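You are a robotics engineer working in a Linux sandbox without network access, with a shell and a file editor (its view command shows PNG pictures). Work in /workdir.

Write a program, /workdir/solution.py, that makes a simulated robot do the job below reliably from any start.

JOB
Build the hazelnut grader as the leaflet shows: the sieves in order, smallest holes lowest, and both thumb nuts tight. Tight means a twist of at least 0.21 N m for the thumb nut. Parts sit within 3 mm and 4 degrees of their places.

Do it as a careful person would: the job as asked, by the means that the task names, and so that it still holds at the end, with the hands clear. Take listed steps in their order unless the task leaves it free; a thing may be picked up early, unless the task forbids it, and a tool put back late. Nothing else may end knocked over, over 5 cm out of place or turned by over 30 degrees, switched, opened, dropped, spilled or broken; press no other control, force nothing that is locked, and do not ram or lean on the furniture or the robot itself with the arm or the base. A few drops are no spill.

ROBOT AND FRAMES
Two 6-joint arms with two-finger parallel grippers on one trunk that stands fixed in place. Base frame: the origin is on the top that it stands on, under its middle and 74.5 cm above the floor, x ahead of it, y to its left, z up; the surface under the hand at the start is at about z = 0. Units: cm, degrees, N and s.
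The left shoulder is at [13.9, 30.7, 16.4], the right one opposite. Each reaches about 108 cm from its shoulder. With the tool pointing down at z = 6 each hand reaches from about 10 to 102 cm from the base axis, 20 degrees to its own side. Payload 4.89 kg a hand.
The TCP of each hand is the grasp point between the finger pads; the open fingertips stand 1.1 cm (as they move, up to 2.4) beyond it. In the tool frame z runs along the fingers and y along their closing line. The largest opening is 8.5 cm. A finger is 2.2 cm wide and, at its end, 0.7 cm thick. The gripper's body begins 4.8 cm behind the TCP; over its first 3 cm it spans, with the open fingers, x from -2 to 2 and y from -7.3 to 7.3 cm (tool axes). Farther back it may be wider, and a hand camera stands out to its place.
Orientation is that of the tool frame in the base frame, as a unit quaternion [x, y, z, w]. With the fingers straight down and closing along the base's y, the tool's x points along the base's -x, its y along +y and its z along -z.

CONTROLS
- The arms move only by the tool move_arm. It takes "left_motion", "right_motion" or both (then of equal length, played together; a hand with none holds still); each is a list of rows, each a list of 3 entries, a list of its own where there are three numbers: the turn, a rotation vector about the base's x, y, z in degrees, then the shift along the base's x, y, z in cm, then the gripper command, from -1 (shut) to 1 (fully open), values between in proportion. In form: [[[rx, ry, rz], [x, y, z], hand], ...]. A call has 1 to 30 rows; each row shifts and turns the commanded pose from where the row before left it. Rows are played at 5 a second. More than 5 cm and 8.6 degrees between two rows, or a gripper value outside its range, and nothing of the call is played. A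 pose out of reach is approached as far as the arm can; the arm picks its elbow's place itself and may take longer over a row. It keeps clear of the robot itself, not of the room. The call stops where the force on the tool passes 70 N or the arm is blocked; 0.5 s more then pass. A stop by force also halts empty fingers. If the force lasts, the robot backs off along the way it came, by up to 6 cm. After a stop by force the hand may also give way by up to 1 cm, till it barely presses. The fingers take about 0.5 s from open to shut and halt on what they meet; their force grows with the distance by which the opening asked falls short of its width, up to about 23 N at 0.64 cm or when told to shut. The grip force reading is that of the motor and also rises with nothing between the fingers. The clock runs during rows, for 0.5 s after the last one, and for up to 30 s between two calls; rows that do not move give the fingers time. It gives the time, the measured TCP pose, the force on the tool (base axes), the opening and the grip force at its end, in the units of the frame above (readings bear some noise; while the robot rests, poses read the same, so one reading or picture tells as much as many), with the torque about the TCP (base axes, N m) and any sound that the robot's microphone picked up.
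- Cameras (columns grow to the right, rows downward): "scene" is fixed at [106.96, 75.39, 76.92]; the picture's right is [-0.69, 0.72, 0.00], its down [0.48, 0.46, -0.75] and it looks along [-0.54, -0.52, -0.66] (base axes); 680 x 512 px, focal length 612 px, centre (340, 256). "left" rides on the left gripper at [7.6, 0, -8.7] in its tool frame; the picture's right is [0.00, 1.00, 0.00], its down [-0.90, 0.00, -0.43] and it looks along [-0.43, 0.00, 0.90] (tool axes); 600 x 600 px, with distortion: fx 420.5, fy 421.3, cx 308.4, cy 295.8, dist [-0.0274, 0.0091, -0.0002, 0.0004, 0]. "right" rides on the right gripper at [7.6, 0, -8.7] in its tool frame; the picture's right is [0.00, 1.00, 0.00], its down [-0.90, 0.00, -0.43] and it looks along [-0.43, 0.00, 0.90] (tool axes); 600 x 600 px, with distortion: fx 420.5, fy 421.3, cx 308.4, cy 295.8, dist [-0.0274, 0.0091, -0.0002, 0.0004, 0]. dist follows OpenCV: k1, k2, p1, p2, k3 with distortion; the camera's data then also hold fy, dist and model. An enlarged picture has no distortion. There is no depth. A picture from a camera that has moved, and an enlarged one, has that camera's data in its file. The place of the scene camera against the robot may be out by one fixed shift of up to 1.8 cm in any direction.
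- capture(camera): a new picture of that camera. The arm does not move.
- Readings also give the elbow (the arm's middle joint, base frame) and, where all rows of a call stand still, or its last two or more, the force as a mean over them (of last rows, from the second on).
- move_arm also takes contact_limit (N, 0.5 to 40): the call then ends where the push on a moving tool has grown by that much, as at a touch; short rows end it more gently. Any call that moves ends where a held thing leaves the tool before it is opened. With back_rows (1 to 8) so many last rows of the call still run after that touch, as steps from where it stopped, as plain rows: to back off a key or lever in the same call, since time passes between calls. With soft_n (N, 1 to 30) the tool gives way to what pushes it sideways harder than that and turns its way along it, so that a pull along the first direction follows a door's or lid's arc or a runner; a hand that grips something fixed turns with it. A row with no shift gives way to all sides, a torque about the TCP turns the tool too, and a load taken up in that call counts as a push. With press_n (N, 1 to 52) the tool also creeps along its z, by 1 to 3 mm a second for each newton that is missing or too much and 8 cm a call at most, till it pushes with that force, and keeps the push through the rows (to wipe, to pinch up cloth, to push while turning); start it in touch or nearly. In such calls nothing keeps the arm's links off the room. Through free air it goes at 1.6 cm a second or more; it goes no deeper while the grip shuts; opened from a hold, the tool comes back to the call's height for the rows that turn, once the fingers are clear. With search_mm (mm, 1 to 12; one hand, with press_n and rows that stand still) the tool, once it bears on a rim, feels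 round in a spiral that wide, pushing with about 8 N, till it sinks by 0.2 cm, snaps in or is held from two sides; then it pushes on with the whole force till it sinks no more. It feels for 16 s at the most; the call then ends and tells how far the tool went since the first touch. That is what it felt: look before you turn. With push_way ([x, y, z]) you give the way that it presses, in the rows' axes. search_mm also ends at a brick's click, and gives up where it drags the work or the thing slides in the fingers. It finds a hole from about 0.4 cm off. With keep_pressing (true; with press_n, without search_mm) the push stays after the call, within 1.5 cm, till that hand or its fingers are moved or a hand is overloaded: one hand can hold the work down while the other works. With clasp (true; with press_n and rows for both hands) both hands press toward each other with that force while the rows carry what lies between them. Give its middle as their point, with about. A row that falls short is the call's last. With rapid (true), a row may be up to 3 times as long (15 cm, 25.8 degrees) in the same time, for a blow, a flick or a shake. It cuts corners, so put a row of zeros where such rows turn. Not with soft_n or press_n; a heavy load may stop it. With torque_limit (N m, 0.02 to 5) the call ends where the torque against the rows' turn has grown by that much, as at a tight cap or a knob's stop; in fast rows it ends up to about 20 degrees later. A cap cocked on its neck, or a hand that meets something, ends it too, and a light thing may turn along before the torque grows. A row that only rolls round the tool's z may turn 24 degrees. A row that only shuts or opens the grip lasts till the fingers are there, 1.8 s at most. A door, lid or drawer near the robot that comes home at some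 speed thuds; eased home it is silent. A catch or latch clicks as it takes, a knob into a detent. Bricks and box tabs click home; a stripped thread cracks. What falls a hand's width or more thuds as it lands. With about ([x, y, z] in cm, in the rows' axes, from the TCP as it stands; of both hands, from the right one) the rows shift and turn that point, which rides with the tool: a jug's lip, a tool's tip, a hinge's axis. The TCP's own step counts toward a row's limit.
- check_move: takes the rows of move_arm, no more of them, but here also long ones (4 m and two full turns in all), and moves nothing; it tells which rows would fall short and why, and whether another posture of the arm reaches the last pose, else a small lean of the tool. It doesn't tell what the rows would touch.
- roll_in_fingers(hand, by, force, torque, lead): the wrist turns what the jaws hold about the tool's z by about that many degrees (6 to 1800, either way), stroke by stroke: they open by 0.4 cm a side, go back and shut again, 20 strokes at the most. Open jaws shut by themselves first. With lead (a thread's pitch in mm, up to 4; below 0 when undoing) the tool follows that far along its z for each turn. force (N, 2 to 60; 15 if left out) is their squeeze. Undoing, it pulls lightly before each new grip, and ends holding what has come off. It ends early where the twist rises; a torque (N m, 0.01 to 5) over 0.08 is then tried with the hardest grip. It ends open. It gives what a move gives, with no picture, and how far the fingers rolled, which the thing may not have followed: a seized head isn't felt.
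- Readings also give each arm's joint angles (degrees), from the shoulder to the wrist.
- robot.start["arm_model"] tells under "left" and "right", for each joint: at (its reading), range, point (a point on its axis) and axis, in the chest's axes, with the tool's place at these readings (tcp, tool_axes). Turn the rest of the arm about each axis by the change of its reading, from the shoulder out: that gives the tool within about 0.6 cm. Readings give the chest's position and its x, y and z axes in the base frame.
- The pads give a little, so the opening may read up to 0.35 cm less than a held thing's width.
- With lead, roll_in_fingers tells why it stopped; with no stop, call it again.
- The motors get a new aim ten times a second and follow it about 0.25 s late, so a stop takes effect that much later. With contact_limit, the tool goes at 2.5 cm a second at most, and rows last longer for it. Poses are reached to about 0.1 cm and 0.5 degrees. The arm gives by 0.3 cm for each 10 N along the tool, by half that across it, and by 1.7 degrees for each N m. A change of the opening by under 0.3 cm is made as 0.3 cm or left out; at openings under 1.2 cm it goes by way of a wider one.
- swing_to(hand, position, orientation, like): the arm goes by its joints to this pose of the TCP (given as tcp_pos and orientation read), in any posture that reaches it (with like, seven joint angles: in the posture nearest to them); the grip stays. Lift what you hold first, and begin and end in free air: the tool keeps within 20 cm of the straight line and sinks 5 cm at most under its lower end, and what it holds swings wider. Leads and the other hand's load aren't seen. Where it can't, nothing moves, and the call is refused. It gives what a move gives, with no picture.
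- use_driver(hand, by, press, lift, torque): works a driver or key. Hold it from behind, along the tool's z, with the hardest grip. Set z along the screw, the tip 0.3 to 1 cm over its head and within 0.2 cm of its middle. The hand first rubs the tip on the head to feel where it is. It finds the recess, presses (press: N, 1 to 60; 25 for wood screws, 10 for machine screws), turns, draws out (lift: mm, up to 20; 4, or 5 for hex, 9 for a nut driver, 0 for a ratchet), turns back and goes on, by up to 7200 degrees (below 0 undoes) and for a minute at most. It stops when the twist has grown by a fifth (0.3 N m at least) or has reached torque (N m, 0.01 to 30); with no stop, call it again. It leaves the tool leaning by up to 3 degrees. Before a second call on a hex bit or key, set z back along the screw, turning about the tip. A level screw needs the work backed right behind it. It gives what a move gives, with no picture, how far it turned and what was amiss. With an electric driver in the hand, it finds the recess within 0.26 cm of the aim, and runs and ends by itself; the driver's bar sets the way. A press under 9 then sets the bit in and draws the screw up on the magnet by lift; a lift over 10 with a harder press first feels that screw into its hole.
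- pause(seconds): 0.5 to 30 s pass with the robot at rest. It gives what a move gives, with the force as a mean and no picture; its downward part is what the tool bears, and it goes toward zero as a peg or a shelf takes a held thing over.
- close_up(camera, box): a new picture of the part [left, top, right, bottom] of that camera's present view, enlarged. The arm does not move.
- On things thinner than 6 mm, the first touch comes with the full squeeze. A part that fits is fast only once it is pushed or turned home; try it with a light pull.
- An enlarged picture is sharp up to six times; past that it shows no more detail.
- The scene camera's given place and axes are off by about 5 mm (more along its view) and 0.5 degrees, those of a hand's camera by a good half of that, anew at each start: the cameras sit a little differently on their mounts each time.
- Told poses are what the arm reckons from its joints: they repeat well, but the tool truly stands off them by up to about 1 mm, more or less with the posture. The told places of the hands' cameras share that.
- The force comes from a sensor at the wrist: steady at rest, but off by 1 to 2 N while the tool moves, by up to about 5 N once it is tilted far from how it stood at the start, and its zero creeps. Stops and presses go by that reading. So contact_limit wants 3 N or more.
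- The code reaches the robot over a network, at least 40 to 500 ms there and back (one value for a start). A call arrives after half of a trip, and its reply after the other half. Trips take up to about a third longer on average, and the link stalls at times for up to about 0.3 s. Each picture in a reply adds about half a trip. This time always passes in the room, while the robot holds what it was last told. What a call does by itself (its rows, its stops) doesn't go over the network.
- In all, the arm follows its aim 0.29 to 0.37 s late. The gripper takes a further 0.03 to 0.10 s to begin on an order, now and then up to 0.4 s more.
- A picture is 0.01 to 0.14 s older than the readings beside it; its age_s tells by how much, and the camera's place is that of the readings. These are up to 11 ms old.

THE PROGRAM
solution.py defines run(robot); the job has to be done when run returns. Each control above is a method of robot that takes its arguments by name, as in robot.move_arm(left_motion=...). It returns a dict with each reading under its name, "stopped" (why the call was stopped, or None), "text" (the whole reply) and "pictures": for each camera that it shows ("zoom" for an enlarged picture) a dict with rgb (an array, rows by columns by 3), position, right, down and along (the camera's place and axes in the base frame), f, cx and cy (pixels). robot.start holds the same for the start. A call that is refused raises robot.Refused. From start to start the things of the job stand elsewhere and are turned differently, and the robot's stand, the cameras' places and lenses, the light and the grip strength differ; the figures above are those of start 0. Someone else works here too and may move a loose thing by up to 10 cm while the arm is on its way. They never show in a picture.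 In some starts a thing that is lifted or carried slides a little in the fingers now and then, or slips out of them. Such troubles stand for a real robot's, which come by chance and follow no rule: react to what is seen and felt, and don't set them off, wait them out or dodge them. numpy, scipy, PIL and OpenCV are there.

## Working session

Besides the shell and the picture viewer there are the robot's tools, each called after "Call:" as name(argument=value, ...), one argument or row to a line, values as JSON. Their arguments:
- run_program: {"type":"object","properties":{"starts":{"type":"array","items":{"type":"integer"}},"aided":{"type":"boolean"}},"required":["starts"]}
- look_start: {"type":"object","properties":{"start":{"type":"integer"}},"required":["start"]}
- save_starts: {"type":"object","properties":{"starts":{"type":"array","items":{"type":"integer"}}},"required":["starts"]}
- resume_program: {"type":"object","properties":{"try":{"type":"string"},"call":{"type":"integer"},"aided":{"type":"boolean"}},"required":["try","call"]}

Start 0 reads:
t: 0.0
left_tcp_pos: [43.54, 52.14, 28.7]
left_orientation: [0.001, 1.0, -0.001, -0.002]
left_wrist_force: [0.0, 0.0, 0.0]
left_torque: [0.0, 0.0, 0.0]
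left_grip_width: 8.52
left_finger_force: 0.2
left_joint angles: [-35.2, -16.9, 0.0, 113.0, 95.8, 90.0, -35.3]
left_elbow: [-3.71, 34.28, 57.1]
right_tcp_pos: [38.78, 2.96, 35.63]
right_orientation: [0.003, 1.0, -0.001, 0.0]
right_wrist_force: [0.0, 0.0, 0.0]
right_torque: [0.0, 0.0, 0.0]
right_grip_width: 8.52
right_finger_force: 0.0
right_joint angles: [40.0, 6.5, 0.0, 81.7, 88.2, 90.1, 40.2]
right_elbow: [9.29, -38.39, 58.6]
chest position: [-0.0, -0.0, 16.44]
chest axes: [[1.0, 0.0004, 0.0], [-0.0004, 1.0, 0.0], [0.0, 0.0, 1.0]]
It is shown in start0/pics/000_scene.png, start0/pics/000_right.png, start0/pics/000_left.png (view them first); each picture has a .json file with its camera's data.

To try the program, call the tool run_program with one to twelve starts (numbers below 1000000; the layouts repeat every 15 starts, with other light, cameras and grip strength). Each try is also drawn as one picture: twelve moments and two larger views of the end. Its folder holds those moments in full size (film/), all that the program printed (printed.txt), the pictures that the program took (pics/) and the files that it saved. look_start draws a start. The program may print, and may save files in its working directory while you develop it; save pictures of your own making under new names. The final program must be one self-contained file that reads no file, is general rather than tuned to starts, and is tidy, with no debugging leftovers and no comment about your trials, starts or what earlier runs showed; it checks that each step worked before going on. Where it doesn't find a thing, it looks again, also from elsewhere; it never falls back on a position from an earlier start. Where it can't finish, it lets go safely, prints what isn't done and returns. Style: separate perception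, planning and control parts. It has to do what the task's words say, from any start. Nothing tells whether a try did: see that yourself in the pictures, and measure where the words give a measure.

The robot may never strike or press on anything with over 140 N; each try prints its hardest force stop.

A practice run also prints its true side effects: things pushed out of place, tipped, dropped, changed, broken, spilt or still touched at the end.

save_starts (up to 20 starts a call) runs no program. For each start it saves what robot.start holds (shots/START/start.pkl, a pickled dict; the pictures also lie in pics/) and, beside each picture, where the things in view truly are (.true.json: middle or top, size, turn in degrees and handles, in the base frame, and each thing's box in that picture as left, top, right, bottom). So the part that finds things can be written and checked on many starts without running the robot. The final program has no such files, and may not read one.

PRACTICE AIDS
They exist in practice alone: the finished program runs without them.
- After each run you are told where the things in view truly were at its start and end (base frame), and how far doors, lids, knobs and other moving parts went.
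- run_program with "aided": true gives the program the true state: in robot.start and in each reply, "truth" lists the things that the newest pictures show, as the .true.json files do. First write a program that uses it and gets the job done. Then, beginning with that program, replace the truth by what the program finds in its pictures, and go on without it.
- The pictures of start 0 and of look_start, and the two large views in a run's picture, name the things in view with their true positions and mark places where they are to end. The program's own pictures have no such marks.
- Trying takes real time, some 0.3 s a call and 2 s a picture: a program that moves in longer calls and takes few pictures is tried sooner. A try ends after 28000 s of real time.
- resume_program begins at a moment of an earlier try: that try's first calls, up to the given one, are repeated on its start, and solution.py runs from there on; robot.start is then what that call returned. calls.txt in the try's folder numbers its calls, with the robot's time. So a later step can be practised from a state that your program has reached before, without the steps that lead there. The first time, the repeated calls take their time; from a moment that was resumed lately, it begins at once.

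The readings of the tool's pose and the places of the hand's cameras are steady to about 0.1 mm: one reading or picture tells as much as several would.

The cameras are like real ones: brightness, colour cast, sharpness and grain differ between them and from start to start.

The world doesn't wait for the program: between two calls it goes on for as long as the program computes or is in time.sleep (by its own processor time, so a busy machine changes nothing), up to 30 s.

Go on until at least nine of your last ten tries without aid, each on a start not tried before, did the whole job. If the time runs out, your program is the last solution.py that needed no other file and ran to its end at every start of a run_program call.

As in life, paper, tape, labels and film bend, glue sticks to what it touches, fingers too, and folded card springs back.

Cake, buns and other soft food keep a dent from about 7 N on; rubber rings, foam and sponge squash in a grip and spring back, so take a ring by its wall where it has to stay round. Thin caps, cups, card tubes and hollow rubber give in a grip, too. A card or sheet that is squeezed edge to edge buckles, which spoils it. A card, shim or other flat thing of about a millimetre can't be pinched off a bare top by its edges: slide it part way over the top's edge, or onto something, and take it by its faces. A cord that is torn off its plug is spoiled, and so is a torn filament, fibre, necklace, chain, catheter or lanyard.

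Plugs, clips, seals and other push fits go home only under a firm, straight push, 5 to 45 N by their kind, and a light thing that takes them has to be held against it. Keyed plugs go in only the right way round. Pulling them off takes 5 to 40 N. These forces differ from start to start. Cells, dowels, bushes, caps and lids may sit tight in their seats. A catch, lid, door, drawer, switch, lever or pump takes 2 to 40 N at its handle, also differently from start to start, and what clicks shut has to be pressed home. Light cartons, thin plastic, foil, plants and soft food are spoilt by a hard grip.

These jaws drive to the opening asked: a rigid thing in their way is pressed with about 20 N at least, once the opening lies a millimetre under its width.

```bash
cd /workdir; ls -laR . | head -50; cat start0/pics/*.json; nproc; free -g
```

```text
.:
total 16
drwxr-xr-x  4 agent agent 4096 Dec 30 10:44 .
drwxr-xr-x 22 root  root  4096 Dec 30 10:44 ..
drwxr-xr-x  2 agent agent 4096 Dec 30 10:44 pics
drwxr-xr-x  3 agent agent 4096 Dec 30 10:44 start0

./pics:
total 8
drwxr-xr-x 2 agent agent 4096 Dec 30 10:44 .
drwxr-xr-x 4 agent agent 4096 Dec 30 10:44 ..

./start0:
total 12
drwxr-xr-x 3 agent agent 4096 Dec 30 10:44 .
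drwxr-xr-x 4 agent agent 4096 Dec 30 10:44 ..
drwxr-xr-x 2 agent agent 4096 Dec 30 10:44 pics

./start0/pics:
total 1624
drwxr-xr-x 2 agent agent   4096 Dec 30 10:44 .
drwxr-xr-x 3 agent agent   4096 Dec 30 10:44 ..
-rw-r--r-- 1 agent agent    270 Jan  1  1970 000_left.json
-rw-r--r-- 1 agent agent 554686 Jan  1  1970 000_left.png
-rw-r--r-- 1 agent agent    272 Jan  1  1970 000_right.json
-rw-r--r-- 1 agent agent 456511 Jan  1  1970 000_right.png
-rw-r--r-- 1 agent agent    195 Jan  1  1970 000_scene.json
-rw-r--r-- 1 agent agent 625763 Jan  1  1970 000_scene.png
{"position": [35.96, 52.2, 37.37], "right": [0.0003, 1.0, -0.0031], "down": [0.9041, 0.001, 0.4273], "along": [0.4273, -0.0029, -0.9041], "f": 420.5, "cx": 308.4, "cy": 295.8, "fy": 421.3, "dist": [-0.0274, 0.0091, -0.0002, 0.0004, 0], "model": "radial", "age_s": 0.104}{"position": [31.21, 3.03, 44.39], "right": [0.0037, 1.0, -0.0026], "down": [0.9025, -0.0023, 0.4307], "along": [0.4307, -0.0039, -0.9025], "f": 420.5, "cx": 308.4, "cy": 295.8, "fy": 421.3, "dist": [-0.0274, 0.0091, -0.0002, 0.0004, 0], "model": "radial", "age_s": 0.121}{"position": [106.96, 75.39, 76.92], "right": [-0.6888, 0.725, 0.0], "down": [0.4796, 0.4556, -0.7499], "along": [-0.5437, -0.5165, -0.6615], "f": 611.9, "cx": 340.0, "cy": 256.0, "age_s": 0.101}2
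               total        used        free      shared  buff/cache   available
Mem:               3           0           3           0           0           3
Swap:              0           0           0
```

View /workdir/start0/pics/000_scene.png

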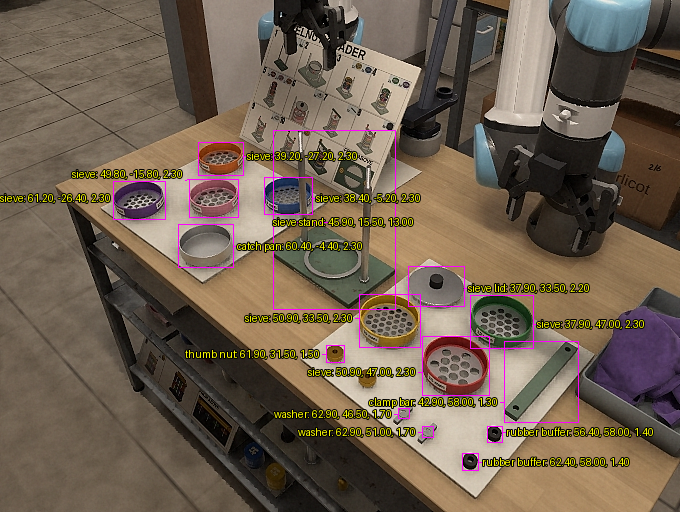

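View /workdir/start0/pics/000_right.png

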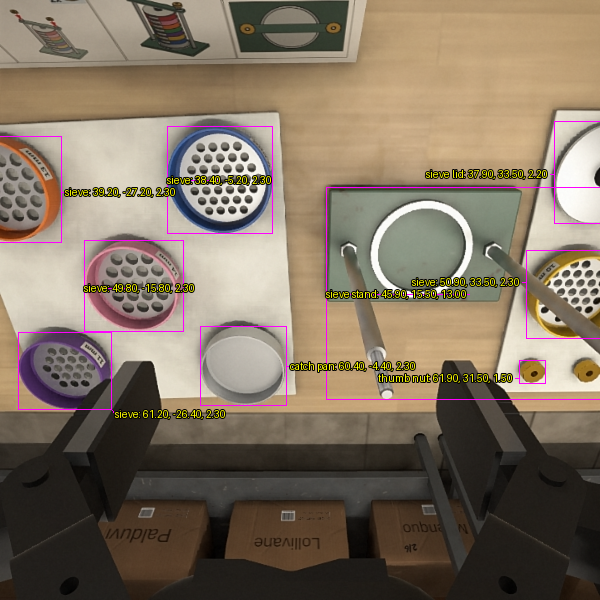

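View /workdir/start0/pics/000_left.png

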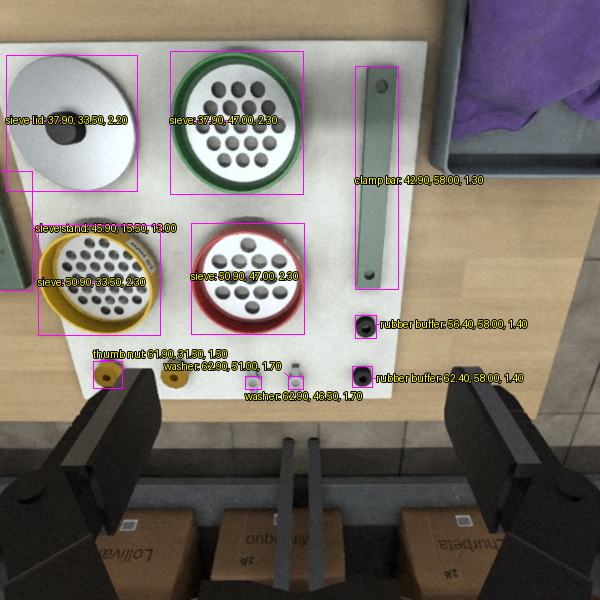

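Call:
save_starts(
  starts=[0,1,2,3,4,5,6,7,8,9,10,11,12,13,14],
)

```text
shots/0: start.pkl, pics/000_scene.true.json, pics/000_right.true.json, pics/000_left.true.json
shots/1: start.pkl, pics/000_scene.true.json, pics/000_right.true.json, pics/000_left.true.json
shots/2: start.pkl, pics/000_scene.true.json, pics/000_right.true.json, pics/000_left.true.json
shots/3: start.pkl, pics/000_scene.true.json, pics/000_right.true.json, pics/000_left.true.json
shots/4: start.pkl, pics/000_scene.true.json, pics/000_right.true.json, pics/000_left.true.json
shots/5: start.pkl, pics/000_scene.true.json, pics/000_right.true.json, pics/000_left.true.json
shots/6: start.pkl, pics/000_scene.true.json, pics/000_right.true.json, pics/000_left.true.json
shots/7: start.pkl, pics/000_scene.true.json, pics/000_right.true.json, pics/000_left.true.json
shots/8: start.pkl, pics/000_scene.true.json, pics/000_right.true.json, pics/000_left.true.json
shots/9: start.pkl, pics/000_scene.true.json, pics/000_right.true.json, pics/000_left.true.json
shots/10: start.pkl, pics/000_scene.true.json, pics/000_right.true.json, pics/000_left.true.json
shots/11: start.pkl, pics/000_scene.true.json, pics/000_right.true.json, pics/000_left.true.json
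shots/12: start.pkl, pics/000_scene.true.json, pics/000_right.true.json, pics/000_left.true.json
shots/13: start.pkl, pics/000_scene.true.json, pics/000_right.true.json, pics/000_left.true.json
shots/14: start.pkl, pics/000_scene.true.json, pics/000_right.true.json, pics/000_left.true.json
```

```bash
cd /workdir; ls -R shots | head -40; ls pics; python3 -c "
import pickle
d=pickle.load(open('shots/0/start.pkl','rb'))
for k,v in d.items():
    if k!='pictures': print(k,v)
for k,v in d['pictures'].items(): print(k,{a:b for a,b in v.items() if a!='rgb'})
"; python3 --version; pip list 2>/dev/null
```

```text
shots:
0
1
10
11
12
13
14
2
3
4
5
6
7
8
9

shots/0:
pics
start.pkl

shots/0/pics:
000_left.json
000_left.png
000_left.true.json
000_right.json
000_right.png
000_right.true.json
000_scene.json
000_scene.png
000_scene.true.json

shots/1:
pics
start.pkl

shots/1/pics:
000_left.json
000_left.png
000_left.true.json
stopped None
text t: 0.0
left_tcp_pos: [43.54, 52.14, 28.7]
left_orientation: [0.001, 1.0, -0.001, -0.002]
left_wrist_force: [0.0, 0.0, 0.0]
left_torque: [0.0, 0.0, 0.0]
left_grip_width: 8.52
left_finger_force: 0.2
left_joint angles: [-35.2, -16.9, 0.0, 113.0, 95.8, 90.0, -35.3]
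left_elbow: [-3.71, 34.28, 57.1]
right_tcp_pos: [38.78, 2.96, 35.63]
right_orientation: [0.003, 1.0, -0.001, 0.0]
right_wrist_force: [0.0, 0.0, 0.0]
right_torque: [0.0, 0.0, 0.0]
right_grip_width: 8.52
right_finger_force: 0.0
right_joint angles: [40.0, 6.5, 0.0, 81.7, 88.2, 90.1, 40.2]
right_elbow: [9.29, -38.39, 58.6]
chest position: [-0.0, -0.0, 16.44]
chest axes: [[1.0, 0.0004, 0.0], [-0.0004, 1.0, 0.0], [0.0, 0.0, 1.0]]
t 0.0
left_tcp_pos [43.54, 52.14, 28.7]
left_orientation [0.001, 1.0, -0.001, -0.002]
left_wrist_force [0.0, 0.0, 0.0]
left_torque [0.0, 0.0, 0.0]
left_grip_width 8.52
left_finger_force 0.2
left_joint angles [-35.2, -16.9, 0.0, 113.0, 95.8, 90.0, -35.3]
left_elbow [-3.71, 34.28, 57.1]
right_tcp_pos [38.78, 2.96, 35.63]
right_orientation [0.003, 1.0, -0.001, 0.0]
right_wrist_force [0.0, 0.0, 0.0]
right_torque [0.0, 0.0, 0.0]
right_grip_width 8.52
right_finger_force 0.0
right_joint angles [40.0, 6.5, 0.0, 81.7, 88.2, 90.1, 40.2]
right_elbow [9.29, -38.39, 58.6]
chest position [-0.0, -0.0, 16.44]
chest axes [[1.0, 0.0004, 0.0], [-0.0004, 1.0, 0.0], [0.0, 0.0, 1.0]]
arm_model {'left': {'at': [-35.22, -16.91, 0.0, 112.95, 95.82, 90.03, -35.29], 'range': [[-170.0, 170.0], [-95.0, 112.0], [0.0, 0.0], [2.0, 164.0], [-66.0, 273.0], [-170.0, 170.0], [-175.0, 175.0]], 'point': [[6.0, 42.0, 0.0], [13.96, 30.73, 0.0], [13.96, 30.73, 0.0], [-3.69, 34.3, 40.67], [28.15, 56.78, 36.54], [35.48, 46.4, 36.54], [43.61, 52.15, 26.5]], 'axis': [[0.0, 0.0, -1.0], [-0.5766, 0.817, 0.0], [0.0, 0.0, 0.0], [-0.5766, 0.817, 0.0], [0.5766, -0.817, 0.0], [0.817, 0.5766, -0.004], [0.0036, 0.002, 1.0]], 'slides': [False, False, False, False, False, False, False], 'tcp': [43.56, 52.12, 12.29], 'tool_axes': [[-1.0, 0.0013, 0.0036], [0.0013, 1.0, -0.002], [-0.0036, -0.002, -1.0]]}, 'right':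 {'at': [39.96, 6.52, 0.0, 81.69, 88.18, 90.07, 40.23], 'range': [[-170.0, 170.0], [-95.0, 112.0], [0.0, 0.0], [2.0, 164.0], [-66.0, 273.0], [-170.0, 170.0], [-175.0, 175.0]], 'point': [[6.0, -42.0, 0.0], [-2.86, -31.42, 0.0], [-2.86, -31.42, 0.0], [9.25, -38.36, 42.23], [39.28, -13.2, 43.45], [31.12, -3.47, 43.45], [38.79, 2.94, 33.45]], 'axis': [[0.0, 0.0, 1.0], [-0.6423, 0.7665, 0.0], [0.0, 0.0, 0.0], [-0.6423, 0.7665, 0.0], [0.6423, -0.7665, 0.0], [-0.7665, -0.6423, 0.0006], [0.0003, -0.0014, -1.0]], 'slides': [False, False, False, False, False, False, False], 'tcp': [38.8, 2.92, 19.24], 'tool_axes': [[-1.0, 0.0048, -0.0003], [0.0048, 1.0, -0.0014], [0.0003, -0.0014, -1.0]]}}
scene {'position': array([106.96,  75.39,  76.92]), 'right': array([-0.6888,  0.725 ,  0.    ]), 'down': array([ 0.4796,  0.4556, -0.7499]), 'along': array([-0.5437, -0.5165, -0.6615]), 'f': 611.9, 'cx': 340.0, 'cy': 256.0, 'age_s': 0.101}
right {'position': array([31.21,  3.03, 44.39]), 'right': array([ 0.0037,  1.    , -0.0026]), 'down': array([ 0.9025, -0.0023,  0.4307]), 'along': array([ 0.4307, -0.0039, -0.9025]), 'f': 420.5, 'cx': 308.4, 'cy': 295.8, 'fy': 421.3, 'dist': array([-0.0274,  0.0091, -0.0002,  0.0004,  0.    ]), 'model': 'radial', 'age_s': 0.121}
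left {'position': array([35.96, 52.2 , 37.37]), 'right': array([ 3.0e-04,  1.0e+00, -3.1e-03]), 'down': array([0.9041, 0.001 , 0.4273]), 'along': array([ 0.4273, -0.0029, -0.9041]), 'f': 420.5, 'cx': 308.4, 'cy': 295.8, 'fy': 421.3, 'dist': array([-0.0274,  0.0091, -0.0002,  0.0004,  0.    ]), 'model': 'radial', 'age_s': 0.104}
Python 3.13.15
```

```bash
cd /workdir; for c in scene right left; do echo $c; cat shots/0/pics/000_$c.true.json; echo; done; python3 -c "
import numpy, scipy, cv2, PIL; print(numpy.__version__, scipy.__version__, cv2.__version__, PIL.__version__)"
```

```text
scene
{"time_s": 0.0, "things": [{"name": "sieve stand", "centre": [45.9, 15.5, 13.0], "size": [20.0, 12.8, 26.1], "yaw": 90.0, "tilt": 0, "foot_top_z": [0.0, 26.1], "box": [273, 130, 395, 309]}, {"name": "catch pan", "centre": [60.4, -4.4, 2.3], "size": [10.0, 10.0, 2.9], "yaw": 92.0, "tilt": 0, "foot_top_z": [0.8, 3.7], "box": [178, 224, 233, 267]}, {"name": "sieve", "centre": [38.4, -5.2, 2.3], "size": [10.0, 10.0, 2.9], "yaw": 92.0, "tilt": 0, "foot_top_z": [0.8, 3.7], "box": [264, 177, 312, 214]}, {"name": "sieve", "centre": [50.9, 33.5, 2.3], "size": [10.0, 10.0, 2.9], "yaw": 90.0, "tilt": 0, "foot_top_z": [0.8, 3.7], "box": [359, 294, 420, 347]}, {"name": "sieve", "centre": [61.2, -26.4, 2.3], "size": [10.0, 10.0, 2.9], "yaw": 92.0, "tilt": 0, "foot_top_z": [0.8, 3.7], "box": [113, 181, 165, 219]}, {"name": "sieve", "centre": [37.9, 47.0, 2.3], "size": [10.0, 10.0, 2.9], "yaw": 90.0, "tilt": 0, "foot_top_z": [0.8, 3.7], "box": [470, 295, 533, 348]}, {"name": "sieve", "centre": [39.2, -27.2, 2.3], "size": [10.0, 10.0, 2.9], "yaw": 92.0, "tilt": 0, "foot_top_z": [0.8, 3.7], "box": [198, 142, 243, 175]}, {"name": "sieve", "centre": [49.8, -15.8, 2.3], "size": [10.0, 10.0, 2.9], "yaw":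 92.0, "tilt": 0, "foot_top_z": [0.8, 3.7], "box": [189, 179, 238, 217]}, {"name": "sieve", "centre": [50.9, 47.0, 2.3], "size": [10.0, 10.0, 2.9], "yaw": 90.0, "tilt": 0, "foot_top_z": [0.8, 3.7], "box": [422, 336, 489, 395]}, {"name": "sieve lid", "centre": [37.9, 33.5, 2.2], "size": [10.0, 10.0, 2.7], "yaw": 90.0, "tilt": 0, "foot_top_z": [0.8, 3.5], "box": [408, 266, 464, 306]}, {"name": "clamp bar", "centre": [42.9, 58.0, 1.3], "size": [18.4, 2.2, 1.0], "yaw": -180.0, "tilt": 0, "foot_top_z": [0.8, 1.8], "box": [504, 341, 578, 422]}, {"name": "rubber buffer", "centre": [56.4, 58.0, 1.4], "size": [2.0, 2.0, 1.1], "yaw": 90.0, "tilt": 0, "foot_top_z": [0.8, 1.9], "box": [487, 426, 502, 442]}, {"name": "washer", "centre": [62.9, 46.5, 1.7], "size": [1.6, 1.6, 0.2], "yaw": 90.0, "tilt": 0, "foot_top_z": [1.6, 1.8], "box": [398, 408, 409, 418]}, {"name": "rubber buffer", "centre": [62.4, 58.0, 1.4], "size": [2.0, 2.0, 1.1], "yaw": 90.0, "tilt": 0, "foot_top_z": [0.8, 1.9], "box": [462, 453, 478, 470]}, {"name": "washer", "centre": [62.9, 51.0, 1.7], "size": [1.6, 1.6, 0.2], "yaw": 90.0, "tilt": 0, "foot_top_z": [1.6, 1.8], "box": [422, 426, 433, 437]}, {"name": "thumb nut", "centre": [61.9, 31.5, 1.5], "size": [2.8, 2.8, 1.4], "yaw": 90.0, "tilt": 0, "foot_top_z": [0.8, 2.2], "box": [326, 345, 344, 362]}]}
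right
{"time_s": 0.0, "things": [{"name": "sieve stand", "centre": [45.9, 15.5, 13.0], "size": [20.0, 12.8, 26.1], "yaw": 90.0, "tilt": 0, "foot_top_z": [0.0, 26.1], "box": [326, 187, 620, 399]}, {"name": "catch pan", "centre": [60.4, -4.4, 2.3], "size": [10.0, 10.0, 2.9], "yaw": 92.0, "tilt": 0, "foot_top_z": [0.8, 3.7], "box": [200, 326, 286, 405]}, {"name": "sieve", "centre": [38.4, -5.2, 2.3], "size": [10.0, 10.0, 2.9], "yaw": 92.0, "tilt": 0, "foot_top_z": [0.8, 3.7], "box": [167, 126, 272, 233]}, {"name": "sieve", "centre": [50.9, 33.5, 2.3], "size": [10.0, 10.0, 2.9], "yaw": 90.0, "tilt": 0, "foot_top_z": [0.8, 3.7], "box": [526, 250, 620, 338]}, {"name": "sieve", "centre": [61.2, -26.4, 2.3], "size": [10.0, 10.0, 2.9], "yaw": 92.0, "tilt": 0, "foot_top_z": [0.8, 3.7], "box": [18, 332, 111, 409]}, {"name": "sieve", "centre": [37.9, 47.0, 2.3], "size": [10.0, 10.0, 2.9], "yaw": 90.0, "tilt": 0, "foot_top_z": [0.8, 3.7]}, {"name": "sieve", "centre": [39.2, -27.2, 2.3], "size": [10.0, 10.0, 2.9], "yaw": 92.0, "tilt": 0, "foot_top_z": [0.8, 3.7], "box": [-3, 136, 61, 242]}, {"name": "sieve", "centre": [49.8, -15.8, 2.3], "size": [10.0, 10.0, 2.9], "yaw": 92.0, "tilt": 0, "foot_top_z": [0.8, 3.7], "box": [84, 240, 183, 331]}, {"name": "sieve", "centre": [50.9, 47.0, 2.3], "size": [10.0, 10.0, 2.9], "yaw": 90.0, "tilt": 0, "foot_top_z": [0.8, 3.7]}, {"name": "sieve lid", "centre": [37.9, 33.5, 2.2], "size": [10.0, 10.0, 2.7], "yaw": 90.0, "tilt": 0, "foot_top_z": [0.8, 3.5], "box": [554, 121, 620, 223]}, {"name": "clamp bar", "centre": [42.9, 58.0, 1.3], "size": [18.4, 2.2, 1.0], "yaw": -180.0, "tilt": 0, "foot_top_z": [0.8, 1.8]}, {"name": "rubber buffer", "centre": [56.4, 58.0, 1.4], "size": [2.0, 2.0, 1.1], "yaw": 90.0, "tilt": 0, "foot_top_z": [0.8, 1.9]}, {"name":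 "washer", "centre": [62.9, 46.5, 1.7], "size": [1.6, 1.6, 0.2], "yaw": 90.0, "tilt": 0, "foot_top_z": [1.6, 1.8]}, {"name": "rubber buffer", "centre": [62.4, 58.0, 1.4], "size": [2.0, 2.0, 1.1], "yaw": 90.0, "tilt": 0, "foot_top_z": [0.8, 1.9]}, {"name": "washer", "centre": [62.9, 51.0, 1.7], "size": [1.6, 1.6, 0.2], "yaw": 90.0, "tilt": 0, "foot_top_z": [1.6, 1.8]}, {"name": "thumb nut", "centre": [61.9, 31.5, 1.5], "size": [2.8, 2.8, 1.4], "yaw": 90.0, "tilt": 0, "foot_top_z": [0.8, 2.2], "box": [519, 360, 545, 383]}]}
left
{"time_s": 0.0, "things": [{"name": "sieve stand", "centre": [45.9, 15.5, 13.0], "size": [20.0, 12.8, 26.1], "yaw": 90.0, "tilt": 0, "foot_top_z": [0.0, 26.1], "box": [-3, 171, 32, 290]}, {"name": "catch pan", "centre": [60.4, -4.4, 2.3], "size": [10.0, 10.0, 2.9], "yaw": 92.0, "tilt": 0, "foot_top_z": [0.8, 3.7]}, {"name": "sieve", "centre": [38.4, -5.2, 2.3], "size": [10.0, 10.0, 2.9], "yaw": 92.0, "tilt": 0, "foot_top_z": [0.8, 3.7]}, {"name": "sieve", "centre": [50.9, 33.5, 2.3], "size": [10.0, 10.0, 2.9], "yaw": 90.0, "tilt": 0, "foot_top_z": [0.8, 3.7], "box": [38, 225, 160, 335]}, {"name": "sieve", "centre": [61.2, -26.4, 2.3], "size": [10.0, 10.0, 2.9], "yaw": 92.0, "tilt": 0, "foot_top_z": [0.8, 3.7]}, {"name": "sieve", "centre": [37.9, 47.0, 2.3], "size": [10.0, 10.0, 2.9], "yaw": 90.0, "tilt": 0, "foot_top_z": [0.8, 3.7], "box": [170, 51, 303, 194]}, {"name": "sieve", "centre": [39.2, -27.2, 2.3], "size": [10.0, 10.0, 2.9], "yaw": 92.0, "tilt": 0, "foot_top_z": [0.8, 3.7]}, {"name": "sieve", "centre": [49.8, -15.8, 2.3], "size": [10.0, 10.0, 2.9], "yaw": 92.0, "tilt": 0, "foot_top_z": [0.8, 3.7]}, {"name": "sieve", "centre": [50.9, 47.0, 2.3], "size": [10.0, 10.0, 2.9], "yaw": 90.0, "tilt": 0, "foot_top_z": [0.8, 3.7], "box": [191, 223,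 304, 334]}, {"name": "sieve lid", "centre": [37.9, 33.5, 2.2], "size": [10.0, 10.0, 2.7], "yaw": 90.0, "tilt": 0, "foot_top_z": [0.8, 3.5], "box": [6, 55, 137, 191]}, {"name": "clamp bar", "centre": [42.9, 58.0, 1.3], "size": [18.4, 2.2, 1.0], "yaw": -180.0, "tilt": 0, "foot_top_z": [0.8, 1.8], "box": [355, 66, 398, 289]}, {"name": "rubber buffer", "centre": [56.4, 58.0, 1.4], "size": [2.0, 2.0, 1.1], "yaw": 90.0, "tilt": 0, "foot_top_z": [0.8, 1.9], "box": [355, 315, 376, 338]}, {"name": "washer", "centre": [62.9, 46.5, 1.7], "size": [1.6, 1.6, 0.2], "yaw": 90.0, "tilt": 0, "foot_top_z": [1.6, 1.8], "box": [245, 376, 261, 389]}, {"name": "rubber buffer", "centre": [62.4, 58.0, 1.4], "size": [2.0, 2.0, 1.1], "yaw": 90.0, "tilt": 0, "foot_top_z": [0.8, 1.9], "box": [352, 366, 372, 387]}, {"name": "washer", "centre": [62.9, 51.0, 1.7], "size": [1.6, 1.6, 0.2], "yaw": 90.0, "tilt": 0, "foot_top_z": [1.6, 1.8], "box": [288, 376, 303, 389]}, {"name": "thumb nut", "centre": [61.9, 31.5, 1.5], "size": [2.8, 2.8, 1.4], "yaw": 90.0, "tilt": 0, "foot_top_z": [0.8, 2.2], "box": [93, 361, 122, 388]}]}
2.3.5 1.16.1 4.12.0 12.3.0
```

```bash
cd /workdir; mkdir -p tmp; python3 -c "
from PIL import Image
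for k,(a,b) in enumerate([(0,6),(6,12),(12,15)]):
    im=Image.new('RGB',(680*3,512*2))
    for i in range(a,b):
        im.paste(Image.open(f'shots/{i}/pics/000_scene.png'),(680*((i-a)%3),512*((i-a)//3)))
    im.save(f'tmp/scenes{k}.png')
"
```

```text
(no output)
```

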